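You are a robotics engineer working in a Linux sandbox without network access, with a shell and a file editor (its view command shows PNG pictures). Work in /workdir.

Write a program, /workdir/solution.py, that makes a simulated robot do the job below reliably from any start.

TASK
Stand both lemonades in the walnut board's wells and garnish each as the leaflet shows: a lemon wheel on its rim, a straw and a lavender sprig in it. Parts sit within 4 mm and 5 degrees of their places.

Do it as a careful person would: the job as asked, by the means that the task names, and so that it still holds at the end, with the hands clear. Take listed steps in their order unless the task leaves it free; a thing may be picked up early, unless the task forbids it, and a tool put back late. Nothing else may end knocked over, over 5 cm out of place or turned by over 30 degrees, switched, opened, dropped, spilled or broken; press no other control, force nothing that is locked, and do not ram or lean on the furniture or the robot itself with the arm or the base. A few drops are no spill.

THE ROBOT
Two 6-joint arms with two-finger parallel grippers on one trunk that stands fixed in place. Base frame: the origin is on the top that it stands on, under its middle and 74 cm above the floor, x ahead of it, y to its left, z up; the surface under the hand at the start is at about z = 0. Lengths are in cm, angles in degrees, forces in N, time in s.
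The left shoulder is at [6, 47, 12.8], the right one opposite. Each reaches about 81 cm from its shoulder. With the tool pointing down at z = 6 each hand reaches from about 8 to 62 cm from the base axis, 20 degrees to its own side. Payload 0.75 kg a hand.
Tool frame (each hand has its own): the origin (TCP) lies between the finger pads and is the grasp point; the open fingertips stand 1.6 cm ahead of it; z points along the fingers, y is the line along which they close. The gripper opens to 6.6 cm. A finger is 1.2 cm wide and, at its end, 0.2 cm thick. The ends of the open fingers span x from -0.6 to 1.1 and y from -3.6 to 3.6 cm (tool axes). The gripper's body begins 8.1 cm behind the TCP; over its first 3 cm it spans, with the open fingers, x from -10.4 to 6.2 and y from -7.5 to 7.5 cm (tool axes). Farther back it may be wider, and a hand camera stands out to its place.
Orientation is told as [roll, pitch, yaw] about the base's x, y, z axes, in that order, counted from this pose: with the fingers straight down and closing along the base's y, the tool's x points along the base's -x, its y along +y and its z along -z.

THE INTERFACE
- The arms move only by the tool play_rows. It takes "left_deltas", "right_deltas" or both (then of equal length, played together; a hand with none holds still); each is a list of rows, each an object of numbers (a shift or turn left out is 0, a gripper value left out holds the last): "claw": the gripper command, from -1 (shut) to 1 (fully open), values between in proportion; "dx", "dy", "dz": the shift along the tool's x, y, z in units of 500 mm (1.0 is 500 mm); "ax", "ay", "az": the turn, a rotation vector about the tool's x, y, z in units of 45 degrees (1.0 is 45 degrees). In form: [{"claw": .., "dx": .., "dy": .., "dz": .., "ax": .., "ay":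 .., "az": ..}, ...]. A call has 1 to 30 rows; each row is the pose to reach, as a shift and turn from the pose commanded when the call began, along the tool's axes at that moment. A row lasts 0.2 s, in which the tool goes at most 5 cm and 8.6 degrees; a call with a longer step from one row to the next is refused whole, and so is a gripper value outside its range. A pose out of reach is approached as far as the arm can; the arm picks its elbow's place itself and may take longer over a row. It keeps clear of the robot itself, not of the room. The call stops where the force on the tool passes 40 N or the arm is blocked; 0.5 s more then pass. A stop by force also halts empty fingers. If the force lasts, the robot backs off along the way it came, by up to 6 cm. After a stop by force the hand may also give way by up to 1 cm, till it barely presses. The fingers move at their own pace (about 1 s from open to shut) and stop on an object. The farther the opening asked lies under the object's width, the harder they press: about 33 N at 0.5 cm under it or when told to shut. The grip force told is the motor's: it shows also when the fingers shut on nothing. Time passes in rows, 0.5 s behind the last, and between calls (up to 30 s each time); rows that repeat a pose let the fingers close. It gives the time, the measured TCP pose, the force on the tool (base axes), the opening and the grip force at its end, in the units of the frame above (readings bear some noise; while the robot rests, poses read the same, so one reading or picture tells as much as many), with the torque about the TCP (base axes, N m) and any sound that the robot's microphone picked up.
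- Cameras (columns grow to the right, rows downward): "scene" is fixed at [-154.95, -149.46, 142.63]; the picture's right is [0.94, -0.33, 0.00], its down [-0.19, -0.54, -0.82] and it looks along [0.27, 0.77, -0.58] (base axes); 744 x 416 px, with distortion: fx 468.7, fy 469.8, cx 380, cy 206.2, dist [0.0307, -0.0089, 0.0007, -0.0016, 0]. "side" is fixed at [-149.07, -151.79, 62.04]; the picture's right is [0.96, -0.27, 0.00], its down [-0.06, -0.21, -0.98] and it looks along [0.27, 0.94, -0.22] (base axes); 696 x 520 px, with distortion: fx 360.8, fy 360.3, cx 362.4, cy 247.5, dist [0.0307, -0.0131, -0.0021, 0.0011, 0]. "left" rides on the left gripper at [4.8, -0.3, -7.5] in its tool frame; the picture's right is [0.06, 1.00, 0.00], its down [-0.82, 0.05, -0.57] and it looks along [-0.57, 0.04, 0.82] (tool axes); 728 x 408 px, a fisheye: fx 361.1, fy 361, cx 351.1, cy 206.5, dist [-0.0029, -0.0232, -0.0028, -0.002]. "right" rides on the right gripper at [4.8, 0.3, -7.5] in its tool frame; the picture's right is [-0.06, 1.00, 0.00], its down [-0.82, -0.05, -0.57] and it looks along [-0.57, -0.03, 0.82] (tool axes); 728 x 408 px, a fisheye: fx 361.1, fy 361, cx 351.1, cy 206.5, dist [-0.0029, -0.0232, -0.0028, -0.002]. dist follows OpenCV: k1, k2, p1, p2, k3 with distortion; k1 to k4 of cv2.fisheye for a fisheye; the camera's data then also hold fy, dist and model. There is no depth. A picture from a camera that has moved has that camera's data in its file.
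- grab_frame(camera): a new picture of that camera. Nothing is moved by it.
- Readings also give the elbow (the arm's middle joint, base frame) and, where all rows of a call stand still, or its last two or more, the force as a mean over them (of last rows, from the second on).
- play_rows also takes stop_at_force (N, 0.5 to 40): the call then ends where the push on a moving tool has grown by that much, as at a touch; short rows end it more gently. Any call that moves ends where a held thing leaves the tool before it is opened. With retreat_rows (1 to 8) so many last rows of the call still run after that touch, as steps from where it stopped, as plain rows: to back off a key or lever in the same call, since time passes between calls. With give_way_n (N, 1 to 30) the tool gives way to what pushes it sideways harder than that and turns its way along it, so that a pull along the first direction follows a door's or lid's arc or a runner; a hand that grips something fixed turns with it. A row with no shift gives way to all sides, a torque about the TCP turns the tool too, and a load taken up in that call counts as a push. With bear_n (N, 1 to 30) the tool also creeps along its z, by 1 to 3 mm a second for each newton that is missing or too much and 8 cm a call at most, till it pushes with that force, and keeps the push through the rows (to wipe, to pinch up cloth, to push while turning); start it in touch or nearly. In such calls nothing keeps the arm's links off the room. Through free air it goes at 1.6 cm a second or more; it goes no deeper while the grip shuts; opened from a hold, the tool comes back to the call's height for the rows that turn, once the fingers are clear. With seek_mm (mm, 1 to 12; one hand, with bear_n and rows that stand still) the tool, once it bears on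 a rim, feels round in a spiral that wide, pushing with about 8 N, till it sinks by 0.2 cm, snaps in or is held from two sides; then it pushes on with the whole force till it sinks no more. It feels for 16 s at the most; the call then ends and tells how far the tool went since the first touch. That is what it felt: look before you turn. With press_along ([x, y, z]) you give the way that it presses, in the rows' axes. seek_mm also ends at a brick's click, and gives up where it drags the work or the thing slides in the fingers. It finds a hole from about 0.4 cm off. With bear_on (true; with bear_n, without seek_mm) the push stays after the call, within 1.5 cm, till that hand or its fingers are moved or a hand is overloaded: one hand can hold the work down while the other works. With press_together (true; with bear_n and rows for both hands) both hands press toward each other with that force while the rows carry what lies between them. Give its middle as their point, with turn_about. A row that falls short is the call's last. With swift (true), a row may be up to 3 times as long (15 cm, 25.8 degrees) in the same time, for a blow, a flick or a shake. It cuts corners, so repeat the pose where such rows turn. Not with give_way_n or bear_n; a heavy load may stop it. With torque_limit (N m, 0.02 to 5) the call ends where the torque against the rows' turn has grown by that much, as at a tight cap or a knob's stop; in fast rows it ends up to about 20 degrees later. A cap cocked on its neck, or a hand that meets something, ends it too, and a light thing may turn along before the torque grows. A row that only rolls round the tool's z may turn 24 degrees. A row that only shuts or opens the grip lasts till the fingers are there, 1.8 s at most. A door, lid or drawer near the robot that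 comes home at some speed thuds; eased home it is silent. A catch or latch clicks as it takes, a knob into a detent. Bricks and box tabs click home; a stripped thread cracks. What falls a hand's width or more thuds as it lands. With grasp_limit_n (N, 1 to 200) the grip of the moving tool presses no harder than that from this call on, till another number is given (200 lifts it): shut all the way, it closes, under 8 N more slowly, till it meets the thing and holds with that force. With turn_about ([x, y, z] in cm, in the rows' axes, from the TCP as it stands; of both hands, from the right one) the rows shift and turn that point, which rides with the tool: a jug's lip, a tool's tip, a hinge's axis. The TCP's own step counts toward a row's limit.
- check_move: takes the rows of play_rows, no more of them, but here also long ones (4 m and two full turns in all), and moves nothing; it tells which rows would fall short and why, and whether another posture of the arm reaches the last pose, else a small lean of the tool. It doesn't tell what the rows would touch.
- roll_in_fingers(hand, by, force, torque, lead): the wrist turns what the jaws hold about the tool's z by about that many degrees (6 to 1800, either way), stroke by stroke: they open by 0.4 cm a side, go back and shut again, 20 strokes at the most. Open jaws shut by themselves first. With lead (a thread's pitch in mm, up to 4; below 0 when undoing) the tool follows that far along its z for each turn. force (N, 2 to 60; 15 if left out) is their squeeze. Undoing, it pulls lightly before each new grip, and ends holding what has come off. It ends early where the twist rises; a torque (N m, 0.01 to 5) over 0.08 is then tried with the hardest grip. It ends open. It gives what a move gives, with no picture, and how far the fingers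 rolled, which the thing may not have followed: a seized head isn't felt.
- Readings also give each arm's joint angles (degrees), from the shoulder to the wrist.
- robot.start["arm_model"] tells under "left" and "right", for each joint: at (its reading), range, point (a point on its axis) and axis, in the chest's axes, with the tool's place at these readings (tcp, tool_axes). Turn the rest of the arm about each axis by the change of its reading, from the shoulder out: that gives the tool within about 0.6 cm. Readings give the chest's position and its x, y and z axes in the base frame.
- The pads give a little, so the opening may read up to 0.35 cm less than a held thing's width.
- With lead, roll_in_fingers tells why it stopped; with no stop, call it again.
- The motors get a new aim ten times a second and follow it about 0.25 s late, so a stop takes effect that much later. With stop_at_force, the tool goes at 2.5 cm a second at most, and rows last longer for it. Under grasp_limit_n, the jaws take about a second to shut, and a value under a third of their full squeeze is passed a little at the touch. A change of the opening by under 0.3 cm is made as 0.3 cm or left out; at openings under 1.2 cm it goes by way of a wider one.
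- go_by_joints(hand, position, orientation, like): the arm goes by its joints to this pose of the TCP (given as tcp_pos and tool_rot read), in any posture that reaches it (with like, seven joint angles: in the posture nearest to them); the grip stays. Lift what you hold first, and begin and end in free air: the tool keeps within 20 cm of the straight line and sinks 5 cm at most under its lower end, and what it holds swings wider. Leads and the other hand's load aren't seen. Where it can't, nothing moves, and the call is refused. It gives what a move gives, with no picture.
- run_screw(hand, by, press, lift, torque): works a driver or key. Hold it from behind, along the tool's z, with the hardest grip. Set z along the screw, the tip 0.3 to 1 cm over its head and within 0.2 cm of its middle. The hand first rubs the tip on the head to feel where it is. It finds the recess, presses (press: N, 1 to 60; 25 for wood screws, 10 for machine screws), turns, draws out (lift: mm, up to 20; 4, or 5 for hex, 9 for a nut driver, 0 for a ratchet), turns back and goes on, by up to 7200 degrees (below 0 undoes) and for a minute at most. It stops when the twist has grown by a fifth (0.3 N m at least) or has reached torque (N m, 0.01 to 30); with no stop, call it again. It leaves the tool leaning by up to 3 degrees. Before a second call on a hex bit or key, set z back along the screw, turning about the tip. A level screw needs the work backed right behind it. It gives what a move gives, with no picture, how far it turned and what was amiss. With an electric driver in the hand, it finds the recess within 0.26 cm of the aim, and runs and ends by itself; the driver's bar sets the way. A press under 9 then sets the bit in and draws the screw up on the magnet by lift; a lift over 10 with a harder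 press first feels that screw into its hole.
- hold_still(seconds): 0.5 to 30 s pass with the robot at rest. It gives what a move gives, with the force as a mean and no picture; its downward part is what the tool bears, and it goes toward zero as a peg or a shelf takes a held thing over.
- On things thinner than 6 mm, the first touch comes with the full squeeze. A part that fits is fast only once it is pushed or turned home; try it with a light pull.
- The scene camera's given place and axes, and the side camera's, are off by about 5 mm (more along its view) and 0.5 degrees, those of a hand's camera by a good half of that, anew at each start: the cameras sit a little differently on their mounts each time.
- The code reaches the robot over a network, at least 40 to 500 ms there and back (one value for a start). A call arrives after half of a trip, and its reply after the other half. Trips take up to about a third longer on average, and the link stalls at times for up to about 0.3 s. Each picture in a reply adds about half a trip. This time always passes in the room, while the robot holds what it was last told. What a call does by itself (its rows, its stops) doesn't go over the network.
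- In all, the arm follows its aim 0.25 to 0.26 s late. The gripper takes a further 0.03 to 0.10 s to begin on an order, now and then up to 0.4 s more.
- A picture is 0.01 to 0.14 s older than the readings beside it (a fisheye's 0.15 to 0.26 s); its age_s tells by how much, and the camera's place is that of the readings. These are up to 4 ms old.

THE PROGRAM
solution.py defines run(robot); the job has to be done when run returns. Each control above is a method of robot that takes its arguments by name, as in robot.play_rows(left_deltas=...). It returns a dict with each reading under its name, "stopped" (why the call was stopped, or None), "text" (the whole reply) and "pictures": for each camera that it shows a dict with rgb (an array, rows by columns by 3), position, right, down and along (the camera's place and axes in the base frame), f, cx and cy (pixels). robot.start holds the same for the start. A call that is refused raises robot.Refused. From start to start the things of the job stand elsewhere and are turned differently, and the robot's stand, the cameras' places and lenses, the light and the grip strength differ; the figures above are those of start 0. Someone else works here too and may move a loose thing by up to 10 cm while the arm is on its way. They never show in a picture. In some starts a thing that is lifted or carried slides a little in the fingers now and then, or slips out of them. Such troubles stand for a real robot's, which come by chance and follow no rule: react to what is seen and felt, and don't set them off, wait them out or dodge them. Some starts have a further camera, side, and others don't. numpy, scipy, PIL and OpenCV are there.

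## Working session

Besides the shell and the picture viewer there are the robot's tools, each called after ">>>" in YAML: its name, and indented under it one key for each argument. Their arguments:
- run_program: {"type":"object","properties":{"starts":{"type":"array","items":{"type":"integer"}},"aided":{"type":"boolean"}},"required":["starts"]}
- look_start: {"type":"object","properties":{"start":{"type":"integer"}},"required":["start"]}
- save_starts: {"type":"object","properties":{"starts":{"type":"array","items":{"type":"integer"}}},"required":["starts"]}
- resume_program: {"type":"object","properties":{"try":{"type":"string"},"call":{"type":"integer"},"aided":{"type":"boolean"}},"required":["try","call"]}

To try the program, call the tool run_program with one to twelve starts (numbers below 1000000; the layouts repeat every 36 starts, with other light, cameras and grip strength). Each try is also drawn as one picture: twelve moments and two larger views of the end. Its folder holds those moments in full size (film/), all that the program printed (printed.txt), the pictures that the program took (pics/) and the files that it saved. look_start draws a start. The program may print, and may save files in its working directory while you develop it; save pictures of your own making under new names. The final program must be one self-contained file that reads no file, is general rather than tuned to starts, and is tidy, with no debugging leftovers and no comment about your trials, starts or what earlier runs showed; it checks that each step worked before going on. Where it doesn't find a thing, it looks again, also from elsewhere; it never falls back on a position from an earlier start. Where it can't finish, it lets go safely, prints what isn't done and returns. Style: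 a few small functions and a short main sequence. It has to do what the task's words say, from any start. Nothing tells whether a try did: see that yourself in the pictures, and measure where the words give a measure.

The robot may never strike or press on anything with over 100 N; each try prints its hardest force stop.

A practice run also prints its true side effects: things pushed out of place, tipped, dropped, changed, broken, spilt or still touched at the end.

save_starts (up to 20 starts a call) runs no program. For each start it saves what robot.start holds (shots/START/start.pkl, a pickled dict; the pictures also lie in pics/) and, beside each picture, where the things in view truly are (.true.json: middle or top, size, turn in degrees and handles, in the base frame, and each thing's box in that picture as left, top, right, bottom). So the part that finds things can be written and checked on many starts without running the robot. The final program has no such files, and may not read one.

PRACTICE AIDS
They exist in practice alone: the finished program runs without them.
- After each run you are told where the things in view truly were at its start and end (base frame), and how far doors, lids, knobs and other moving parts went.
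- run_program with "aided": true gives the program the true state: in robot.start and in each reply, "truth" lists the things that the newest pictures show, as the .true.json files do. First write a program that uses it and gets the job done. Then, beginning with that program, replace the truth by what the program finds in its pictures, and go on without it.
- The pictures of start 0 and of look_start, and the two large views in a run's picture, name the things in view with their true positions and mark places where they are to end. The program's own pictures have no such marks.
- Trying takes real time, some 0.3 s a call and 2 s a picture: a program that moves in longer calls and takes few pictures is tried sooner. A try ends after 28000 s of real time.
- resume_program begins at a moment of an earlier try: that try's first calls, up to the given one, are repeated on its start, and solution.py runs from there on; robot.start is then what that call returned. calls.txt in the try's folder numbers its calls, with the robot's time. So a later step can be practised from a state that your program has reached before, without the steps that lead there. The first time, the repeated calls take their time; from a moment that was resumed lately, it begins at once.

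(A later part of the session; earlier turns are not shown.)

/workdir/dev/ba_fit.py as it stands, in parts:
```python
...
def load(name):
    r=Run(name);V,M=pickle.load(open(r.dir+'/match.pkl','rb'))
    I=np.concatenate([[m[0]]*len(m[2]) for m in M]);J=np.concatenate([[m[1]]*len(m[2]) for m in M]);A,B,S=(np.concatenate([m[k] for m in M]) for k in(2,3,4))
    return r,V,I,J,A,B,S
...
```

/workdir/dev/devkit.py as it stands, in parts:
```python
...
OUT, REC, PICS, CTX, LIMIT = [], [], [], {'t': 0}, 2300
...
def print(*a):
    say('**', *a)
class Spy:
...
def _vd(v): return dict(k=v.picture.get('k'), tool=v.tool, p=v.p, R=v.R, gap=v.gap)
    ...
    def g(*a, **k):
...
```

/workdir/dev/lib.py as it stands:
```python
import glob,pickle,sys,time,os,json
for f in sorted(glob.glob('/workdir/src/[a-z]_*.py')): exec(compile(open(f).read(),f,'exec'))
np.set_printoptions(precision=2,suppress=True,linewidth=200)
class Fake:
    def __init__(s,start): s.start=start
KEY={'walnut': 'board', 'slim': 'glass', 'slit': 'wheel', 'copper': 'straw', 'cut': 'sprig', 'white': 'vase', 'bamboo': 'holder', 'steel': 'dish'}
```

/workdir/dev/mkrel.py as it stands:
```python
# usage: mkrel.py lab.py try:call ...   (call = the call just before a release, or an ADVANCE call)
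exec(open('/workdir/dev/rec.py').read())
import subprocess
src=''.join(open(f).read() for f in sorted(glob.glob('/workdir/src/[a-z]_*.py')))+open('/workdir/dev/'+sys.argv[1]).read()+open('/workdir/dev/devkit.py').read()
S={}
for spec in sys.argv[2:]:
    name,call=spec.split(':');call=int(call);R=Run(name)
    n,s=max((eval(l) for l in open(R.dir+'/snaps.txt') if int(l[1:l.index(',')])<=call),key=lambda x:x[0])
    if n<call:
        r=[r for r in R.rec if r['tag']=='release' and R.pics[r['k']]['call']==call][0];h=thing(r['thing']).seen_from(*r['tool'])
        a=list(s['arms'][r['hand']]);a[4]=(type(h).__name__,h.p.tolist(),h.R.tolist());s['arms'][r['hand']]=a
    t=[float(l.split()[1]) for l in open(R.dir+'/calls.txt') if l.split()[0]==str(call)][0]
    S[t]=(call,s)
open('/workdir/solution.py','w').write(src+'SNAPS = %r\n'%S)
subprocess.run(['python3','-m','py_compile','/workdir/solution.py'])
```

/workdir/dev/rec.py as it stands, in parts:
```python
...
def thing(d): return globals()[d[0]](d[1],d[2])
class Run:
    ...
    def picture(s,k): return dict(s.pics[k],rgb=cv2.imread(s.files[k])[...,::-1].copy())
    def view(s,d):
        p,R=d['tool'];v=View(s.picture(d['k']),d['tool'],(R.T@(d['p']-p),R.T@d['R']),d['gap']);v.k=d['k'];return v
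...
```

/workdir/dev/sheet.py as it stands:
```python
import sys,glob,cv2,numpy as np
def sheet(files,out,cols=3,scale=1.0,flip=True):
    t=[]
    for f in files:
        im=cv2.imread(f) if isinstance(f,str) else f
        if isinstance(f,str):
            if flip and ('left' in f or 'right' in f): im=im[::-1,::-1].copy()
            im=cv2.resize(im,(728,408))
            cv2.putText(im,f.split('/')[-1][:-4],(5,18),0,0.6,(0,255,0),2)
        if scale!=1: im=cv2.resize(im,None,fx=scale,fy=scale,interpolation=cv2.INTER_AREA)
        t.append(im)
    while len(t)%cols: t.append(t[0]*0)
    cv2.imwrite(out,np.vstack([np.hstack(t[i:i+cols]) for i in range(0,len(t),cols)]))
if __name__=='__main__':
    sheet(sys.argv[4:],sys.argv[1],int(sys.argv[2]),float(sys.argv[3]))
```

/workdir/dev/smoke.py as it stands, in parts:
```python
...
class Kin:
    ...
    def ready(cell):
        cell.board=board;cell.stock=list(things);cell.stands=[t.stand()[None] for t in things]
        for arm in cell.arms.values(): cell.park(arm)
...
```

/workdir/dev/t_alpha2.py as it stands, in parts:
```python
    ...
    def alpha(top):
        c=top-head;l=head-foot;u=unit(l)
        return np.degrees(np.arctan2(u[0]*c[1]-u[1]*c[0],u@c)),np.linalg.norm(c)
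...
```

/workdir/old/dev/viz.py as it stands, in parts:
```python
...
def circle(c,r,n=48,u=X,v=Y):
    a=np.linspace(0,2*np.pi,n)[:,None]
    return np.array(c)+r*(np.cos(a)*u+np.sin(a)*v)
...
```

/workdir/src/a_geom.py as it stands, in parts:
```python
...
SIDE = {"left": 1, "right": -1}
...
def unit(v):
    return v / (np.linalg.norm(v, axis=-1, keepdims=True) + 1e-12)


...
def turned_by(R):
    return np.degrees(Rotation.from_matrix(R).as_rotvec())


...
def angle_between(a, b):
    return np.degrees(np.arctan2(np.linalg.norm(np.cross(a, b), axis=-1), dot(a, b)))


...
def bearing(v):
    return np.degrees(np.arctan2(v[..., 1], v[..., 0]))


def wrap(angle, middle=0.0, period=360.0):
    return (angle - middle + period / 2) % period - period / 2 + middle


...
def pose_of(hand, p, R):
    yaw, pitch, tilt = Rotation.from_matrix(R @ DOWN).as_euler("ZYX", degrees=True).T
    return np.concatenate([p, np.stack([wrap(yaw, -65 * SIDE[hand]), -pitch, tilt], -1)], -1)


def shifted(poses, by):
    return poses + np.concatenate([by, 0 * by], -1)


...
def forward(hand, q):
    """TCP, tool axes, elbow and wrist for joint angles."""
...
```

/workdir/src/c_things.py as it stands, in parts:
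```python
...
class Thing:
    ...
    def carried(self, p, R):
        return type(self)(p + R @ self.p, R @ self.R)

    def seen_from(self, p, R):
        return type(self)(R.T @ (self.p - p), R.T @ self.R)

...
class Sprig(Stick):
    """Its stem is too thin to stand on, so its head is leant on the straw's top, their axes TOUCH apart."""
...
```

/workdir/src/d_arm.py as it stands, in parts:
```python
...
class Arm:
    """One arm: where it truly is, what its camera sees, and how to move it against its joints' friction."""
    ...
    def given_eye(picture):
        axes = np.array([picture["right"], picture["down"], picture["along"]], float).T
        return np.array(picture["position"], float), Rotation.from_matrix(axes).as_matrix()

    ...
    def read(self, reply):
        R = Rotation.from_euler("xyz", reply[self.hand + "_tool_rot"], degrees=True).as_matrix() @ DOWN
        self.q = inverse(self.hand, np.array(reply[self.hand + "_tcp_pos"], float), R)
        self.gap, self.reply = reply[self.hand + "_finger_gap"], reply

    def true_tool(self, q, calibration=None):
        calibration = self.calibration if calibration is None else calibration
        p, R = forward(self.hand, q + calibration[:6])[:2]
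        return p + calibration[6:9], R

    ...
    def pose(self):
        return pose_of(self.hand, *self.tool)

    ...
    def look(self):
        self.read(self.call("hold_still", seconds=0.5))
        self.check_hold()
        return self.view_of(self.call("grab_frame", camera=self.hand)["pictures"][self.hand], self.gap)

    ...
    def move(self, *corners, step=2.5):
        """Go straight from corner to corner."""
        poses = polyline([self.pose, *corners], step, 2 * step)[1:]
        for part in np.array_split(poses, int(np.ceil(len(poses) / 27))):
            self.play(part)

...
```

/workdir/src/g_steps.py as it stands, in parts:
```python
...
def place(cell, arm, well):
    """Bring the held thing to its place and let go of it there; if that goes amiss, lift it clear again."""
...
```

```bash
cd /workdir; cat > dev/t_alpha3.py <<'E'
exec(open('/workdir/dev/rec.py').read())
E=[];runs={}
for o in pickle.load(open('/tmp/alpha.pkl','rb')):
    R=runs.setdefault(o['n'],Run('030_start'+o['n']));pl=[x for x in R.rec[:o['i']] if x['tag']=='plumb'][-1];g=pl['gauge']
    t=Sprig(*o['rel']);m=t.place(11.5*Z);m0=Sprig(*o['new']).place(11.5*Z)
    ks=[v['k'] for v in pl['raw']]
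    T=[np.array(x['centre']) for k in ks[:2] for x in R.pics[k]['truth'] if 'sprig' in x['name'] and np.linalg.norm(g[1]@x['centre']+g[2]-m0)<2]
    if not T: continue
    a0=T[0];w=np.array(o['w']['centre']);a=np.array(o['a']['centre'])
    e1=((o['straw']-m0)-g[1]@(w-a0))[:2];e2=((m-m0)-g[1]@(a-a0))
    E.append(np.r_[e1,e2,g[0]])
    print('%2s %s'%(o['n'],o['hand'][0]),E[-1],(m-m0)[:2], pose_of(o['hand'],*o['tool'])[3:].round())
E=np.array(E);print(E.mean(0),E.std(0))
E
python3 dev/t_alpha3.py
```

```text
 1 l [-0.05  0.01  0.21 -0.05  0.15  0.46] [ 0.36 -5.55] [-58.  55.  -2.]
 1 l [ 0.08  0.1   0.17  0.   -0.    0.46] [0.13 5.4 ] [-40.  54.  -2.]
15 l [ 0.09  0.01 -0.28 -0.42  0.19 -0.12] [ 1.11 -5.52] [-118.   58.   -2.]
15 r [ 0.13 -0.04 -0.04 -0.08  0.13 -0.12] [ 1.25 -5.78] [59. 37.  2.]
15 r [ 0.07 -0.08 -0.05 -0.02  0.06 -0.12] [ 1.24 -5.32] [53. 38.  1.]
15 l [ 0.08  0.06 -0.02 -0.12  0.19 -0.12] [-1.01  5.08] [-40.  54.  -2.]
22 l [ 0.07 -0.15  0.07 -0.15  0.15 -0.69] [-2.09 -5.12] [-72.  47.  -2.]
22 l [-0.01 -0.03  0.03 -0.16  0.11 -0.69] [1.9  5.21] [-79.  47.  -2.]
22 l [ 0.01  0.04  0.01 -0.1   0.14 -0.69] [1.67 4.88] [-67.  40.  -1.]
23 l [ 0.08  0.01 -0.01  0.08 -0.09  0.21] [-1.09 -5.03] [-59.  47.  -2.]
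23 l [-0.08  0.05  0.02  0.01 -0.03  0.21] [1.1  5.52] [-58.  48.  -2.]
25 l [ 0.04 -0.12 -0.04  0.07 -0.09  0.01] [-0.14 -5.13] [-56.  47.  -2.]
25 l [ 0.1  -0.07 -0.03  0.08 -0.08  0.01] [-0.33 -5.22] [-74.  47.  -2.]
25 r [ 0.06 -0.09  0.09  0.1   0.01  0.01] [-0.51 -5.2 ] [44. 47.  1.]
25 r [ 0.01 -0.02 -0.04  0.17  0.04  0.01] [-0.64 -5.43] [50. 38.  1.]
26 l [ 0.13 -0.01 -0.22 -0.24  0.18  0.23] [ 2.5  -5.33] [-87.  57.  -4.]
26 r [ 0.05  0.04 -0.06 -0.07  0.06  0.23] [ 2.76 -5.36] [71. 47.  1.]
26 r [ 0.06 -0.04 -0.09 -0.07 -0.01  0.23] [ 2.54 -5.36] [66. 36.  1.]
26 r [-0.03  0.03 -0.07  0.02  0.02  0.23] [ 2.55 -4.87] [72. 39.  1.]
27 l [ 0.11  0.01 -0.03  0.2   0.09 -0.11] [-0.64 -5.  ] [-118.   57.   -1.]
27 r [ 0.13  0.02  0.02  0.06  0.1  -0.11] [-0.29 -5.04] [35. 54.  2.]
29 l [-0.02 -0.02  0.1  -0.13  0.03  0.02] [ 0.81 -5.33] [-122.   55.   -2.]
29 r [ 0.02 -0.08  0.04 -0.06  0.06  0.02] [ 1.24 -4.96] [55. 42.  1.]
29 l [-0.03  0.04  0.2  -0.12  0.04  0.02] [-0.6   5.18] [-57.  48.  -2.]
30 l [ 0.04  0.02 -0.3  -0.11  0.17 -1.55] [ 0.86 -5.34] [-108.   57.   -1.]
30 l [-0.06 -0.   -0.21 -0.1   0.12 -1.55] [-1.26  5.33] [-47.  54.  -2.]
30 l [-0.02  0.06 -0.14 -0.23  0.17 -1.55] [-1.2  4.9] [-53.  42.  -2.]
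30 l [-0.07 -0.04 -0.21 -0.2   0.23 -1.55] [-1.17  5.02] [-52.  55.  -3.]
31 l [ 0.01 -0.02  0.17 -0.03 -0.    0.83] [-0.65 -5.44] [-49.  61.  -4.]
31 l [-0.    0.08  0.21 -0.02 -0.04  0.83] [1.24 5.19] [-51.  55.  -2.]
31 l [ 0.03  0.05  0.3  -0.08 -0.05  0.83] [1.12 5.43] [-63.  48.  -2.]
32 l [-0.    0.17 -0.14 -0.02  0.26 -0.24] [1.59 5.38] [-59.  47.  -1.]
32 l [-0.05  0.05 -0.15 -0.04  0.18 -0.24] [1.78 5.05] [-66.  47.  -1.]
32 l [-0.09  0.11 -0.11  0.05  0.15 -0.24] [1.61 4.94] [-65.  47.  -2.]
32 l [-0.11  0.09 -0.34  0.    0.33 -0.24] [1.88 4.5 ] [-71.  48.  -1.]
32 r [ 0.03  0.07  0.04  0.15  0.01 -0.24] [1.96 5.04] [81. 49.  3.]
33 l [-0.03 -0.11 -0.21 -0.18  0.12 -0.14] [-0.72 -5.48] [-56.  48.  -1.]
33 r [-0.01 -0.05 -0.01  0.08 -0.01 -0.14] [-0.22 -5.12] [43. 48.  2.]
33 l [ 0.03  0.05 -0.18 -0.06  0.26 -0.14] [0.03 5.24] [-51.  54.  -0.]
[ 0.02  0.   -0.03 -0.05  0.09 -0.15] [0.06 0.07 0.15 0.12 0.1  0.59]
```

```bash
cd /workdir; cat > dev/lab7.py <<'E'


def lab(cell):
    rnd = np.random.default_rng(3)
    arm = next(a for a in cell.arms.values() if a.held)
    arm.move(shifted(arm.pose, 16 * Z), step=1); arm.move(shifted(arm.pose, 14 * X), step=1); arm.move(shifted(arm.pose, -8 * Z), step=1)
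    q0 = arm.q.copy(); pose = lambda q: pose_of(arm.hand, *arm.true_tool(q)); log = []
    for trial in range(48):
        sign = rnd.choice([-1, 1], 6); q = q0 + rnd.uniform(-.2, .2, 6)
        arm.move(pose(q - sign * 2.5), step=1); far = arm.q.copy(); arm.move(pose(q), step=.7)
        v = arm.look(); t = [t for t in PICS[-1]['truth'] if 'sprig' in t['name'] and t['centre'][2] > 17]
        log.append(dict(sign=sign, far=far, q=arm.q.copy(), vq=v.q, aim=q, view=_vd(v), true=t, believed=arm.held.carried(*arm.tool).place(11.5 * Z), joints=arm.reply.get('left_joint angles'), cal=arm.calibration, F=arm.reply['left_ft_force']))
    REC.append(dict(tag='play', log=log, views=[]))
E
python3 dev/mkrel.py lab7.py 030_start29:757; head -c 600 runs/030_start29/calls.txt
```

```text
1 1.8 s play_rows
2 3.6 s play_rows
3 3.6 s check_move
4 6.4 s play_rows
5 6.5 s check_move
6 9.4 s play_rows
7 9.5 s check_move
8 11.9 s play_rows
9 13.0 s hold_still
10 13.1 s grab_frame
11 13.8 s check_move
12 18.5 s play_rows
13 19.6 s hold_still
14 19.6 s grab_frame
15 21.6 s check_move
16 25.2 s play_rows
17 26.2 s hold_still
18 26.4 s grab_frame
19 27.1 s check_move
20 31.6 s play_rows
21 32.7 s hold_still
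22 32.7 s grab_frame
23 33.7 s check_move
24 38.9 s play_rows
25 43.8 s play_rows
26 44.9 s hold_still
27 45.0 s grab_frame
28 47.8 s check_move
29 51.3 s play_rows
30 52.4 s hold_sti
```

>>> resume_program:
  try: "030_start29"
  call: 757
  aided: true

```text
start 29: the program ran to its end; ended at 1206 s after 4 calls; force stops 0; side effects: gn sprig1 is still touched; picture: runs/041_start29/film.png
truly, at the start (base frame, cm): walnut serving board middle [17.0, 2.3, 0.9], turned -82.0 degrees; slim lemonade glass middle [3.5, 20.2, 7.5], turned -90.0 degrees; slit lemon wheel middle [4.8, -17.2, 3.2], turned 9.0 degrees; copper straw middle [32.6, -18.7, 10.6], turned -75.0 degrees; cut lavender sprig middle [27.6, 17.8, 11.2], turned -95.0 degrees; slim lemonade glass middle [15.5, 23.1, 7.5], turned -111.0 degrees; slit lemon wheel middle [5.7, -22.7, 3.2], turned 9.0 degrees; copper straw middle [34.0, -24.1, 10.6], turned -75.0 degrees; cut lavender sprig middle [15.5, 32.4, 11.2], turned -56.0 degrees; leaflet middle [42.3, 9.3, 13.3], turned -92.0 degrees; white bud vase middle [27.2, 20.3, 3.5], turned -94.0 degrees; bamboo straw holder middle [33.3, -21.4, 2.5], turned -75.0 degrees; white bud vase middle [13.3, 33.8, 3.5], turned -54.0 degrees; steel garnish dish middle [8.6, -19.4, 1.8], turned -81.0 degrees
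truly, at the end (base frame, cm): walnut serving board middle [17.0, 2.3, 0.9], turned -82.0 degrees; slim lemonade glass middle [17.8, -3.8, 8.3], turned -69.0 degrees; slit lemon wheel middle [18.2, -6.4, 15.4], turned -81.0 degrees; copper straw middle [18.7, -5.0, 11.9], turned -52.0 degrees; cut lavender sprig middle [29.6, -1.1, 28.0], turned -152.0 degrees; slim lemonade glass middle [16.3, 8.2, 8.3], turned -165.0 degrees; slit lemon wheel middle [15.9, 10.8, 15.4], turned 100.0 degrees; copper straw middle [17.0, 7.7, 12.0], turned -57.0 degrees; cut lavender sprig middle [15.6, 32.6, 11.2], turned -57.0 degrees; leaflet middle [42.3, 9.3, 13.3], turned -92.0 degrees; bamboo straw holder middle [33.3, -21.4, 2.5], turned -75.0 degrees; steel garnish dish middle [8.6, -19.4, 1.8], turned -82.0 degrees; white bud vase middle [27.2, 20.4, 3.5], turned -93.0 degrees
CRASH ose, 14 * X), step=1); arm.move(shifted(arm.pose, -8 * Z), step=1)
                                                 ~~~~~~~~^^^^^^^^^^^^^^^^^^^^^^^^^^^^^^^^^^^
  File "solution.py", line 800, in move
    self.play(part)
    ~~~~~~~~~^^^^^^
  File "solution.py", line 794, in play
    raise Trouble(f"the {self.hand} arm falls short of its aim")
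<run_path>.Trouble: the left arm falls short of its aim
```

```bash
cd /workdir; python3 - <<'E'
s=open('dev/lab7.py').read()
s=s.replace("arm.move(shifted(arm.pose, 16 * Z), step=1); arm.move(shifted(arm.pose, 14 * X), step=1); arm.move(shifted(arm.pose, -8 * Z), step=1)","arm.move(shifted(arm.pose, 16 * Z - X), step=1); arm.move(shifted(arm.pose, 8 * X + 5 * Y), step=1); arm.move(shifted(arm.pose, -12 * Z), step=1)")
s=s.replace("t['centre'][2] > 17","t['centre'][2] > 15")
open('dev/lab7.py','w').write(s)
E
python3 dev/mkrel.py lab7.py 030_start29:757
```

```text
(no output)
```

>>> resume_program:
  try: "030_start29"
  call: 757
  aided: true

```text
start 29: the program ran to its end; ended at 1506 s after 197 calls; force stops 0; side effects: gn sprig1 is still touched; picture: runs/042_start29/film.png
truly, at the start (base frame, cm): walnut serving board middle [17.0, 2.3, 0.9], turned -82.0 degrees; slim lemonade glass middle [3.5, 20.2, 7.5], turned -90.0 degrees; slit lemon wheel middle [4.8, -17.2, 3.2], turned 9.0 degrees; copper straw middle [32.6, -18.7, 10.6], turned -75.0 degrees; cut lavender sprig middle [27.6, 17.8, 11.2], turned -95.0 degrees; slim lemonade glass middle [15.5, 23.1, 7.5], turned -111.0 degrees; slit lemon wheel middle [5.7, -22.7, 3.2], turned 9.0 degrees; copper straw middle [34.0, -24.1, 10.6], turned -75.0 degrees; cut lavender sprig middle [15.5, 32.4, 11.2], turned -56.0 degrees; leaflet middle [42.3, 9.3, 13.3], turned -92.0 degrees; white bud vase middle [27.2, 20.3, 3.5], turned -94.0 degrees; bamboo straw holder middle [33.3, -21.4, 2.5], turned -75.0 degrees; white bud vase middle [13.3, 33.8, 3.5], turned -54.0 degrees; steel garnish dish middle [8.6, -19.4, 1.8], turned -81.0 degrees
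truly, at the end (base frame, cm): walnut serving board middle [17.0, 2.3, 0.9], turned -82.0 degrees; slim lemonade glass middle [17.8, -3.8, 8.3], turned -69.0 degrees; slit lemon wheel middle [18.2, -6.4, 15.4], turned -82.0 degrees; copper straw middle [18.3, -3.1, 12.0], turned -53.0 degrees; cut lavender sprig middle [23.8, 1.8, 17.8], turned -153.0 degrees; slim lemonade glass middle [16.3, 8.2, 8.3], turned -165.0 degrees; slit lemon wheel middle [15.9, 10.8, 15.4], turned 100.0 degrees; copper straw middle [17.0, 7.7, 12.0], turned -57.0 degrees; cut lavender sprig middle [15.6, 32.6, 11.2], turned -57.0 degrees; leaflet middle [42.3, 9.3, 13.3], turned -92.0 degrees; white bud vase middle [27.2, 20.4, 3.5], turned -93.0 degrees; bamboo straw holder middle [33.3, -21.4, 2.5], turned -75.0 degrees; steel garnish dish middle [8.6, -19.4, 1.8], turned -82.0 degrees; white bud vase middle [13.3, 33.8, 3.5], turned -54.0 degrees
```

```bash
cd /workdir; cat > dev/t_play.py <<'E'
exec(open('/workdir/dev/rec.py').read())
R=Run(sys.argv[1]);log=[r for r in R.rec if r['tag']=='play'][0]['log'];hand='left'
log=[l for l in log if l['true']]
e=np.array([np.array(l['true'][0]['centre'])-l['believed'] for l in log]);print(len(e),e.mean(0),e.std(0))
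S=np.array([l['sign'] for l in log]);A=np.c_[S,np.ones(len(S))]
c=np.linalg.lstsq(A,e,rcond=None)[0];print(c);print((e-A@c).std(0))
print('aim miss',np.std([l['q']-l['aim'] for l in log],0))
# camera against the things
T=[thing(R.ready['board'])];out=[]
v0=R.view(log[0]['view']);g0=cv2.cvtColor(v0.picture['rgb'],cv2.COLOR_RGB2GRAY)
pts=cv2.goodFeaturesToTrack(g0,400,.01,7,mask=cv2.erode(v0.free,np.ones((25,25))))
for l in log:
    v=R.view(l['view']);g=cv2.cvtColor(v.picture['rgb'],cv2.COLOR_RGB2GRAY);p,st,_=cv2.calcOpticalFlowPyrLK(g0,g,pts,None,winSize=(17,17))
    out.append((v,p[:,0],st[:,0]))
pickle.dump((pts,[(o[0].p,o[0].R,o[1],o[2]) for o in out]),open('/tmp/flow.pkl','wb'))
im=v0.picture['rgb'][...,::-1].copy()
for p in pts[:,0]: cv2.circle(im,tuple(int(x) for x in p),2,(0,255,0),-1)
cv2.imwrite('/tmp/v.png',im)
E
python3 dev/t_play.py 042_start29
```

```text
48 [ 1.12 -0.32 -0.28] [0.04 0.05 0.03]
[[ 0.01 -0.    0.  ]
 [ 0.01  0.   -0.01]
 [-0.01 -0.   -0.01]
 [-0.01 -0.    0.01]
 [-0.    0.    0.01]
 [ 0.01  0.01  0.  ]
 [ 1.12 -0.32 -0.28]]
[0.04 0.05 0.03]
aim miss [0.09 0.39 0.21 0.18 0.16 0.15]
```

```bash
cd /workdir; cat > /tmp/a.py <<'E'
exec(open('/workdir/dev/rec.py').read())
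R=Run('030_start29');g=[r for r in R.rec if r['tag']=='plumb'][2]['gauge'];print(g)
R2=Run('042_start29');log=[r for r in R2.rec if r['tag']=='play'][0]['log']
print(np.mean([l['believed']-g[1]@l['true'][0]['centre']-g[2] for l in log],0), log[0]['cal'], log[0]['q'],log[0]['joints'])
E
python3 /tmp/a.py; sed -n '/^ 677/,/^ 759/p' runs/030_start29/out.txt | cut -c1-230
```

```text
(np.float64(0.020390475695023724), array([[ 1., -0.,  0.],
       [ 0.,  1.,  0.],
       [ 0.,  0.,  1.]]), array([-1.05,  0.16,  0.  ]))
[-0.07  0.15  0.28] [ 0.29 -0.11 -0.33 -0.57  3.25 -0.17 -0.01  0.23 -0.02  0.22 -0.05  0.  ] [ 48.51   9.61  83.51  56.    73.31 -82.75] [48.5, 9.7, 0.0, 83.4, 56.0, 73.3, -82.8]
 677  1062 p154   compare #51 Straw at [17.3  -2.9  11.99] tilt 0.49 | err [ 0.05  0.04 -0.01] true tilt 0 | q 84:96/76:96/77:96/55:63 66:90/46:77/40:79/17:56 62:114/61:119/78:124/25:28 65:79/43:79/22:65/6:14 sd 0.05 0.21
 677  1062 p154   in_place Straw 1 YES [ 0.03  0.04 -0.01]
 677  1062 p154 ADVANCE Sprig 1 {}
 677  1062 p154  PICK
 680  1068 p154   grip 6.6 left [  28.52   -4.01   18.55 -203.02   13.12   37.13] F [-0.7, 0.3, 0.1] gap 6.59
 688  1080 p156   sight #52 Sprig at [26.16 17.97 11.37] tilt 23.78 | err [-0.08  0.1   0.17] true tilt 24 | q 48:62/44:53 sd 0.15 2.88
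 692  1084 p157   sight #53 Sprig at [26.   18.07 11.28] tilt 23.75 | err [-0.24  0.2   0.08] true tilt 24 | q 22:27/45:62/45:53 sd 0.10 2.85
 694  1088 p157    settle 2 ok [-0.01  0.04  0.01] [ 0.19 -0.09 -0.23] F [-0.1, 0.8, -1.0]
 696  1088 p158   sight #54 Sprig at [26.02 18.03 11.29] tilt 23.73 | err [-0.22  0.16  0.09] true tilt 24 | q 15:28/17:27/47:62/44:53 sd 0.10 2.84
 697  1090 p158    settle 1 ok [ 0.06  0.08 -0.02] [-0.19 -0.1   0.4 ] F [-0.3, 0.8, 0.0]
 699  1091 p159   sight #55 Sprig at [26.04 18.07 11.13] tilt 23.61 | err [-0.2   0.2  -0.07] true tilt 24 | q 20:29/19:28/18:27/48:62/43:53 sd 0.08 2.80
 700  1093 p159    settle 1 ok [-0.01 -0.02  0.08] [-0.16 -0.11 -0.04] F [-0.5, -1.1, 0.1]
 701  1098 p159   grip 0 left [ 26.12  14.21  21.54 -71.15  32.5    9.94] F [0.1, -0.3, 0.6] gap 0.83
 702  1102 p159 ADVANCE Sprig 1 {}
 702  1102 p159  PLACE
 705  1110 p159    settle 1 ok [ 0.04  0.02 -0.02] [ 0.06 -0.12 -0.06] F [-0.5, 1.5, -1.3]
 742  1163 p171   compare #56 Sprig at [15.33  2.15 14.51] tilt 1.19 | err [-0.02  0.09  0.01] true tilt 2 | q 49:70/40:70/48:70/44:60/50:70/57:70/19:31 71:140/77:143/32:91/69:127/70:130/27:66/0:0 65:124/43:124/45:113/59:108/54:11
 742  1163 p171   plumb #57 Sprig at [15.22  2.06 14.66] tilt 1.15 | err [-0.13 -0.01  0.16] true tilt 2 coarse [1.14 0.35] fine [1.03 0.51] sd [0.06 0.11 0.11] q 26:103/70:103/54:103/65:103/73:103/52:82
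 746  1176 p171    settle 1 ok [ 0.09 -0.06  0.1 ] [-0.28 -0.06  0.16] F [1.6, -3.2, 2.0]
 749  1185 p171    settle 3 ok [-0.09 -0.1  -0.13] [-0.13 -0.01 -0.26] F [2.1, -2.7, 0.2]
 755  1196 p172    settle 4 ok [-0.02  0.02 -0.05] [-0.06  0.16 -0.15] F [1.4, -2.0, 0.6]
 757  1197 p173   RELEASE Sprig left lean [ 1.37 -0.03] believed-true [-0.14  0.12  0.18] true z 13.6 tilt 2
 758  1200 p173   grip 6.6 left [  16.65   -2.39   24.42 -122.27   55.48   -2.  ] F [0.7, -0.9, -0.1] gap 6.59
 759  1202 p173 ADVANCE Straw 1 {}
```

```bash
cd /workdir; cat > /tmp/a.py <<'E'
exec(open('/workdir/dev/rec.py').read())
np.set_printoptions(precision=3)
R=Run('030_start29')
for o in [o for o in pickle.load(open('/tmp/alpha.pkl','rb')) if o['n']=='29']:
    pl=[x for x in R.rec[:o['i']] if x['tag']=='plumb'][-1];r=R.rec[o['i']]
    print('old',Sprig(*o['old']).place(11.5*Z),'new',Sprig(*o['new']).place(11.5*Z),'rel0',Sprig(*o['rel0']).place(11.5*Z),'rel',Sprig(*o['rel']).place(11.5*Z),'oldcarried',Sprig(*o['old']).seen_from(*o['own']).carried(*o['tool']).place(11.5*Z))
    for k in sorted([v['k'] for v in pl['raw']]+[v['k'] for v in pl['own']]+[r['k']]): print(k,R.pics[k]['hand'],[(x['centre'],x['tilt']) for x in R.pics[k]['truth'] if 'sprig' in x['name'] and x['centre'][2]>13])
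    print(pl['gauge'][2],[v['tool'][0] for v in pl['own']])
E
python3 /tmp/a.py
```

```text
old [15.219  2.061 14.664] new [15.313  2.111 14.672] rel0 [15.912 -3.017 13.778] rel [16.119 -3.22  13.805] oldcarried [16.025 -3.271 13.797]
159 right [([16.4, 2.0, 14.4], 1)]
160 left [([16.4, 2.0, 14.4], 1)]
161 right [([16.4, 1.9, 14.5], 1)]
162 left [([16.4, 1.9, 14.5], 2)]
163 right [([16.4, 1.9, 14.5], 2)]
164 left [([16.4, 1.9, 14.5], 2)]
165 right [([16.4, 1.9, 14.5], 2)]
166 left [([16.4, 1.9, 14.5], 2)]
167 right [([16.4, 1.9, 14.5], 2)]
168 left [([16.4, 1.9, 14.5], 2)]
169 right [([16.4, 1.9, 14.5], 2)]
170 left [([16.4, 1.9, 14.5], 2)]
172 left [([17.1, -3.3, 13.6], 2)]
[-1.053  0.16   0.   ] [array([15.778,  3.035, 25.246]), array([15.779,  3.034, 25.246]), array([15.78 ,  3.033, 25.248]), array([15.782,  3.041, 25.25 ]), array([15.779,  3.055, 25.224]), array([15.776,  3.08 , 25.174])]
old [14.802  1.797 14.231] new [14.911  1.947 14.246] rel0 [16.022 -3.178 13.782] rel [16.153 -3.01  13.809] oldcarried [16.044 -3.16  13.785]
192 left [([16.0, 1.8, 14.0], 5)]
193 right [([16.0, 1.8, 14.0], 5)]
194 left [([16.0, 1.8, 14.1], 5)]
195 right [([16.0, 1.8, 14.1], 4)]
196 left [([16.0, 1.8, 14.1], 4)]
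197 right [([16.0, 1.8, 14.2], 4)]
198 left [([16.0, 1.7, 14.2], 4)]
199 right [([16.0, 1.7, 14.2], 4)]
200 left [([16.0, 1.7, 14.2], 4)]
201 right [([16.0, 1.7, 14.2], 4)]
202 left [([16.0, 1.7, 14.3], 4)]
203 right [([16.0, 1.7, 14.3], 4)]
205 right [([17.2, -3.2, 13.8], 2)]
[-1.053  0.16   0.   ] [array([15.19 ,  1.951, 25.431]), array([15.189,  1.96 , 25.395]), array([15.189,  1.968, 25.371]), array([15.169,  1.974, 25.333]), array([15.168,  1.992, 25.296]), array([15.187,  2.037, 25.214])]
old [15.231  2.623 14.768] new [15.323  2.613 14.778] rel0 [14.479  7.891 13.773] rel [14.723  7.796 13.72 ] oldcarried [14.632  7.806 13.71 ]
215 right [([17.1, -3.3, 13.5], 1), ([16.4, 2.5, 14.7], 2)]
216 left [([17.1, -3.3, 13.5], 1), ([16.4, 2.5, 14.7], 2)]
217 right [([17.1, -3.3, 13.5], 1), ([16.4, 2.5, 14.7], 2)]
218 left [([17.1, -3.3, 13.5], 1), ([16.4, 2.5, 14.7], 2)]
219 right [([17.1, -3.3, 13.5], 1), ([16.4, 2.4, 14.7], 2)]
220 left [([17.1, -3.3, 13.5], 1), ([16.4, 2.4, 14.7], 2)]
221 right [([17.1, -3.3, 13.5], 1), ([16.4, 2.4, 14.8], 2)]
222 left [([17.1, -3.3, 13.5], 1), ([16.4, 2.4, 14.8], 2)]
223 right [([17.1, -3.3, 13.5], 1), ([16.4, 2.4, 14.8], 2)]
224 left [([17.1, -3.3, 13.5], 1), ([16.4, 2.4, 14.8], 2)]
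225 right [([17.1, -3.3, 13.5], 1), ([16.4, 2.4, 14.8], 2)]
226 left [([17.1, -3.3, 13.5], 1), ([16.4, 2.4, 14.8], 2)]
228 left [([17.1, -3.3, 13.5], 1), ([15.6, 7.7, 13.7], 2)]
[-1.053  0.16   0.   ] [array([15.022,  3.026, 25.446]), array([15.022,  3.026, 25.436]), array([15.023,  3.027, 25.423]), array([15.013,  3.039, 25.376]), array([15.014,  3.05 , 25.363]), array([15.015,  3.063, 25.325])]
```

```bash
cd /workdir; cat > /tmp/a.py <<'E'
exec(open('/workdir/dev/rec.py').read())
np.set_printoptions(precision=3)
R2=Run('042_start29');log=[r for r in R2.rec if r['tag']=='play'][0]['log']
d=np.array([l['vq']-l['q'] for l in log]);print(d.mean(0),d.std(0))
R=Run('030_start29');print({k:v for k,v in R.pics[172].items() if k!='truth'})
for i,r in enumerate(R.rec):
    if r['tag']=='plumb':
        rel=[x for x in R.rec[i:] if x['tag']=='release'][0];own=r['own'][0]
        a=thing(r['out'][0]).seen_from(*own['tool']);b=thing(rel['thing']).seen_from(*rel['tool'])
        print(rel['hand'],a.p,b.p,a.R[:,2],b.R[:,2],angle_between(a.R[:,2],b.R[:,2]),own['k'],[v['k'] for v in r['own']])
E
python3 /tmp/a.py
```

```text
[-0.083 -0.583  0.764  0.029 -0.087 -0.246] [0.024 0.034 0.059 0.034 0.055 0.047]
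{'position': array([21.99,  4.69, 24.55]), 'right': array([ 0.875, -0.481, -0.052]), 'down': array([ 0.057, -0.005,  0.998]), 'along': array([-0.481, -0.876,  0.023]), 'f': 361.1, 'cx': 351.1, 'cy': 206.5, 'fy': 361.0, 'dist': array([-0.003, -0.023, -0.003, -0.002]), 'model': 'fisheye', 'age_s': 0.173, 'k': 172, 'hand': 'left', 'call': 757}
right [0.447 0.072 0.71 ] [0.439 0.097 0.717] [-0.641 -0.005 -0.767] [-0.642 -0.005 -0.767] 0.07173770519841612 124 [124, 122, 120, 118, 116, 114]
right [0.278 0.003 1.003] [0.288 0.046 0.984] [-0.638 -0.016 -0.77 ] [-0.639 -0.016 -0.769] 0.1046379990065032 147 [147, 145, 143, 141, 139, 137]
left [-0.134  0.191  1.051] [-0.037 -0.053  0.952] [-0.816  0.    -0.578] [-0.817 -0.001 -0.577] 0.07899466808622473 170 [170, 168, 166, 164, 162, 160]
right [0.478 0.01  1.062] [0.492 0.017 1.055] [-0.684 -0.002 -0.729] [-0.685 -0.002 -0.728] 0.06885782106110636 203 [203, 201, 199, 197, 195, 193]
left [0.017 0.249 0.835] [0.076 0.153 0.681] [-0.748  0.001 -0.664] [-0.748  0.    -0.664] 0.06313749459948285 226 [226, 224, 222, 220, 218, 216]
```

```bash
cd /workdir; cat > /tmp/a.py <<'E'
exec(open('/workdir/dev/rec.py').read())
np.set_printoptions(precision=3)
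for n in (29,30,31,32):
  R=Run('030_start%d'%n);print(n,{h:R.ready['cal'][h][2][0] for h in SIDE})
  for r in R.rec:
    if r['tag']=='release':
        h=r['hand'];k=max(k for k in range(r['k']+1) if R.pics[k]['hand']==h)
        if r['k']-k>1: continue
        eye,axes=Arm.given_eye(R.pics[k]);gm=R.ready['cal'][h][2];p,Rt=forward(h,r['q'])[:2]
        print(' ',h[0],r['thing'][0][:3],'base',eye-p-Rt@gm[0],'tool',Rt.T@(eye-p),'rot',turned_by((Rt@gm[1]).T@axes).round(2),r['q'].round())
E
python3 /tmp/a.py
```

```text
29 {'left': array([ 4.775, -0.125, -7.471]), 'right': array([ 4.807,  0.322, -7.475])}
  l Gla base [-0.184  0.109  0.031] tool [ 4.901 -0.258 -7.585] rot [-0.02  0.01  0.01] [80. 15. 94. -8. 38. 17.]
  l Gla base [-0.17   0.087  0.014] tool [ 4.911 -0.214 -7.571] rot [0.04 0.   0.01] [ 84.  -4. 119. -24.  38.  45.]
  r Whe base [-0.031  0.031  0.013] tool [ 4.77   0.348 -7.466] rot [ 0.06 -0.07  0.04] [ 77.  26.  70.  14.  51. -28.]
  r Whe base [-0.066  0.045  0.007] tool [ 4.76   0.382 -7.45 ] rot [ 0.03 -0.    0.03] [ 66.  -4. 112.  26.  43. -46.]
  r Str base [-0.011  0.002  0.009] tool [ 4.801  0.333 -7.483] rot [ 0.1  -0.    0.02] [80. 15. 83. -3. 41.  4.]
  r Str base [-0.019  0.009  0.043] tool [ 4.773  0.341 -7.504] rot [ 0.09 -0.    0.02] [ 74.  -5. 107.   6.  36. -12.]
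  l Spr base [-0.155  0.248  0.001] tool [ 4.849 -0.385 -7.583] rot [-0.02  0.03  0.08] [ 61.  11.  89.  57.  59. -82.]
  r Spr base [-0.011 -0.023  0.003] tool [ 4.823  0.319 -7.495] rot [0.03 0.05 0.03] [ 85.  -6. 103. -27.  45.  42.]
  l Spr base [-0.163  0.066  0.04 ] tool [ 4.841 -0.234 -7.599] rot [0.05 0.   0.04] [ 88. -17. 118. -33.  38.  49.]
30 {'left': array([ 4.584, -0.375, -7.465]), 'right': array([ 4.734,  0.325, -7.484])}
  l Gla base [ 0.181  0.118 -0.046] tool [ 4.653 -0.167 -7.435] rot [ 0.09  0.01 -0.01] [73. 25. 78. -6. 51.  5.]
  l Gla base [ 0.158  0.146 -0.045] tool [ 4.667 -0.173 -7.442] rot [ 0.04 -0.05  0.02] [ 73.   5. 108.  -9.  43.  12.]
  r Whe base [ 0.099  0.023 -0.038] tool [ 4.763  0.227 -7.448] rot [-0.05 -0.09 -0.06] [ 71.  20.  79.  19.  53. -44.]
  r Whe base [ 0.092  0.03  -0.025] tool [ 4.739  0.23  -7.453] rot [ 0.01 -0.11 -0.08] [ 59.   1. 101.  12.  64. -51.]
  r Str base [ 0.107 -0.016 -0.067] tool [ 4.786  0.223 -7.429] rot [-0.04 -0.16 -0.04] [ 72.   9.  91.   6.  40. -16.]
  r Str base [ 0.076  0.011 -0.045] tool [ 4.742  0.259 -7.425] rot [ 0.02 -0.08 -0.01] [ 66.  -8. 112.   2.  35.  -9.]
  l Spr base [ 0.275  0.048 -0.148] tool [ 4.783 -0.132 -7.506] rot [ 0.12 -0.02 -0.02] [ 59.  18.  80.  53.  57. -72.]
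  l Spr base [ 0.099  0.115 -0.132] tool [ 4.702 -0.23  -7.391] rot [ 0.04 -0.09  0.05] [ 82.  -7. 111. -48.  41.  62.]
  r Str base [ 0.075  0.021 -0.049] tool [ 4.751  0.26  -7.421] rot [-0.02 -0.06 -0.05] [74.  6. 99. -0. 27. -6.]
  l Spr base [ 0.132  0.121 -0.094] tool [ 4.659 -0.2   -7.399] rot [ 0.07 -0.    0.03] [ 77.  -5. 103. -21.  49.  32.]
  l Spr base [ 0.127  0.107 -0.122] tool [ 4.688 -0.213 -7.391] rot [0.07 0.05 0.08] [ 79.  -9. 113. -42.  35.  52.]
  r Whe base [ 0.107  0.02  -0.021] tool [ 4.76   0.218 -7.469] rot [-0.03 -0.11 -0.09] [ 53.  -3. 110.  29.  56. -69.]
31 {'left': array([ 4.864, -0.098, -7.48 ]), 'right': array([ 4.801,  0.281, -7.443])}
  l Gla base [-0.278  0.073  0.038] tool [ 4.959 -0.348 -7.592] rot [ 0.14 -0.06  0.01] [79. 40. 52. -4. 57.  3.]
  l Gla base [-0.226 -0.018  0.025] tool [ 4.928 -0.308 -7.542] rot [ 0.17 -0.02  0.05] [75. 22. 80. -7. 56. 13.]
  r Whe base [-0.091 -0.019  0.003] tool [ 4.827  0.367 -7.467] rot [-0.06 -0.06  0.01] [ 67.   6.  98.   7.  45. -17.]
  r Str base [-0.091 -0.014  0.017] tool [ 4.832  0.355 -7.492] rot [-0.05 -0.13  0.02] [ 70.  -4. 105.  -8.  43.  10.]
  r Str base [-0.047 -0.04   0.006] tool [ 4.842  0.307 -7.483] rot [-0.05 -0.01  0.02] [ 64. -24. 126.  -3.  41.   0.]
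  l Spr base [-0.243  0.041  0.076] tool [ 4.87  -0.27  -7.671] rot [ 0.16 -0.04  0.05] [ 88.  24.  73. -54.  37.  62.]
  l Spr base [-0.251  0.046  0.063] tool [ 4.905 -0.277 -7.668] rot [ 0.14 -0.    0.06] [ 83.   5.  97. -45.  34.  53.]
  l Spr base [-0.282  0.055  0.052] tool [ 4.923 -0.334 -7.642] rot [0.14 0.01 0.04] [ 77.   5.  93. -16.  35.  18.]
32 {'left': array([ 4.644, -0.374, -7.505]), 'right': array([ 4.694,  0.298, -7.463])}
  l Gla base [ 0.111  0.039 -0.051] tool [ 4.627 -0.263 -7.445] rot [-0.07  0.01  0.01] [ 75.   5. 104.  -9.  54.  27.]
  r Whe base [ 0.05  -0.056 -0.028] tool [ 4.741  0.233 -7.462] rot [-0.1   0.03  0.09] [76. 20. 80. -3. 46.  6.]
  r Str base [ 0.045 -0.043 -0.034] tool [ 4.738  0.243 -7.455] rot [-0.02 -0.03  0.05] [75.  9. 90. -1. 42.  2.]
  l Spr base [ 0.14   0.039 -0.114] tool [ 4.698 -0.234 -7.397] rot [-0.04 -0.04 -0.06] [ 79. -12. 111. -23.  40.  33.]
  l Spr base [ 0.134  0.039 -0.124] tool [ 4.717 -0.236 -7.403] rot [-0.09 -0.05 -0.07] [ 77. -12. 113. -14.  35.  20.]
  l Spr base [ 0.164  0.027 -0.097] tool [ 4.68  -0.213 -7.407] rot [-0.09 -0.09 -0.09] [ 77. -13. 114. -14.  34.  20.]
  l Spr base [ 0.185  0.018 -0.091] tool [ 4.679 -0.192 -7.413] rot [-0.08 -0.03 -0.1 ] [ 73. -13. 114.  -2.  33.   3.]
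  r Spr base [ 0.051 -0.087 -0.07 ] tool [ 4.798  0.235 -7.479] rot [-0.04 -0.04  0.02] [ 72.   5.  93.  19.  36. -21.]
```

```bash
cd /workdir; cat > dev/t_alpha2.py <<'E'
exec(open('/workdir/dev/rec.py').read())
rows=[];E=[]
for o in pickle.load(open('/tmp/alpha.pkl','rb')):
    old,new,rel0=Sprig(*o['old']),Sprig(*o['new']),Sprig(*o['rel0'])
    t=new.seen_from(old.p,old.R).carried(rel0.p,rel0.R);foot=t.place(0*Z)[:2];head=t.place(19.8*Z)[:2]
    top=o['straw'][:2];c=top-head;l=head-foot;n=unit(c)
    along,across=n@l,n[0]*l[1]-n[1]*l[0]
    tr=(np.array(o['w']['centre'])-o['a']['centre'])[:2];E.append(top-t.place(11.5*Z)[:2]-tr)
    mv=np.array(o['z']['centre'])-o['a']['centre'];side=n[0]*mv[1]-n[1]*mv[0]
    rows.append((across,'%2s %s z %.1f | lean along %5.2f across %5.2f r %.2f | hdg %4.0f -> t%-2d side %4.1f %s'%(o['n'],o['hand'][0],o['a']['centre'][2],along,across,np.linalg.norm(c),wrap(pose_of(o['hand'],*o['tool'])[3]-bearing(n)),o['z']['tilt'],side,'OK' if o['z']['tilt']<4 else '')))
for _,s in sorted(rows): print(s)
print(np.mean(E,0),np.std(E,0))
E
python3 dev/t_alpha2.py
```

```text
25 l z 13.9 | lean along  0.59 across -0.12 r 0.98 | hdg  -52 -> t4  side -0.5 
25 r z 13.9 | lean along  0.53 across -0.11 r 1.00 | hdg   42 -> t5  side -0.5 
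32 l z 13.8 | lean along  0.54 across -0.11 r 1.17 | hdg  -41 -> t15 side  0.8 
33 l z 14.0 | lean along  0.44 across -0.10 r 1.10 | hdg  -51 -> t13 side -0.8 
30 l z 13.8 | lean along  0.76 across -0.09 r 1.04 | hdg  -60 -> t13 side -0.9 
32 l z 14.0 | lean along  0.64 across -0.09 r 1.01 | hdg  -41 -> t15 side  1.1 
25 l z 13.7 | lean along  0.56 across -0.09 r 1.04 | hdg  -75 -> t16 side -1.4 
15 r z 14.0 | lean along  0.59 across -0.08 r 0.96 | hdg   40 -> t14 side -2.4 
31 l z 13.8 | lean along  0.79 across -0.07 r 1.01 | hdg  -39 -> t2  side -0.0 OK
25 r z 13.7 | lean along  0.64 across -0.06 r 1.00 | hdg   49 -> t5  side -0.5 
26 l z 13.9 | lean along  0.55 across -0.06 r 1.19 | hdg -118 -> t15 side -1.2 
32 r z 13.8 | lean along  0.73 across -0.06 r 0.88 | hdg   99 -> t15 side  1.4 
29 l z 13.6 | lean along  0.60 across -0.01 r 0.94 | hdg -125 -> t4  side -0.5 
15 r z 13.8 | lean along  0.50 across -0.01 r 1.13 | hdg   41 -> t2  side -0.0 OK
26 r z 13.9 | lean along  0.32 across -0.01 r 1.17 | hdg   49 -> t13 side -2.4 
29 l z 13.7 | lean along  0.62 across  0.01 r 1.06 | hdg  -60 -> t2  side -0.0 OK
 1 l z 13.8 | lean along  0.47 across  0.02 r 1.26 | hdg  -44 -> t2  side -0.0 OK
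22 l z 13.7 | lean along  0.41 across  0.02 r 1.18 | hdg  -52 -> t2  side  0.0 OK
30 l z 13.8 | lean along  0.63 across  0.02 r 1.06 | hdg  -50 -> t14 side  2.2 
26 r z 14.0 | lean along  0.23 across  0.02 r 1.30 | hdg   56 -> t2  side  0.0 OK
31 l z 14.0 | lean along  0.45 across  0.02 r 1.17 | hdg  -47 -> t12 side  2.3 
22 l z 13.8 | lean along  0.37 across  0.03 r 1.16 | hdg  -66 -> t14 side  2.4 
33 l z 13.9 | lean along  0.57 across  0.04 r 1.00 | hdg  -51 -> t11 side  1.1 
32 l z 13.8 | lean along  0.53 across  0.05 r 1.07 | hdg  -42 -> t14 side  1.3 
30 l z 13.9 | lean along  0.61 across  0.07 r 1.00 | hdg -120 -> t2  side -0.0 OK
27 l z 13.7 | lean along  0.52 across  0.08 r 1.31 | hdg -125 -> t13 side  0.7 
32 l z 13.6 | lean along  0.64 across  0.08 r 1.23 | hdg  -37 -> t17 side  1.1 
23 l z 13.9 | lean along  0.68 across  0.08 r 1.10 | hdg  -36 -> t2  side -0.1 OK
 1 l z 14.0 | lean along  0.44 across  0.08 r 1.04 | hdg  -52 -> t1  side -0.1 OK
31 l z 13.9 | lean along  0.42 across  0.08 r 1.16 | hdg  -54 -> t2  side  0.0 OK
30 l z 13.7 | lean along  0.74 across  0.09 r 0.89 | hdg  -50 -> t2  side -0.2 OK
27 r z 13.8 | lean along  0.56 across  0.10 r 1.10 | hdg   45 -> t2  side  0.0 OK
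15 l z 13.8 | lean along  0.55 across  0.13 r 1.12 | hdg  -50 -> t2  side  0.0 OK
26 r z 14.1 | lean along  0.38 across  0.14 r 1.20 | hdg   42 -> t13 side -2.3 
23 l z 13.9 | lean along  0.46 across  0.15 r 1.22 | hdg  -35 -> t3  side -0.0 OK
33 r z 13.8 | lean along  0.79 across  0.17 r 0.97 | hdg   60 -> t2  side  0.0 OK
15 l z 13.8 | lean along  0.57 across  0.19 r 1.05 | hdg -125 -> t15 side -2.6 
22 l z 13.8 | lean along  0.62 across  0.19 r 1.16 | hdg  -39 -> t2  side  0.1 OK
29 r z 13.8 | lean along  0.63 across  0.28 r 0.84 | hdg   57 -> t1  side -0.1 OK
[0.03 0.01] [0.08 0.09]
```

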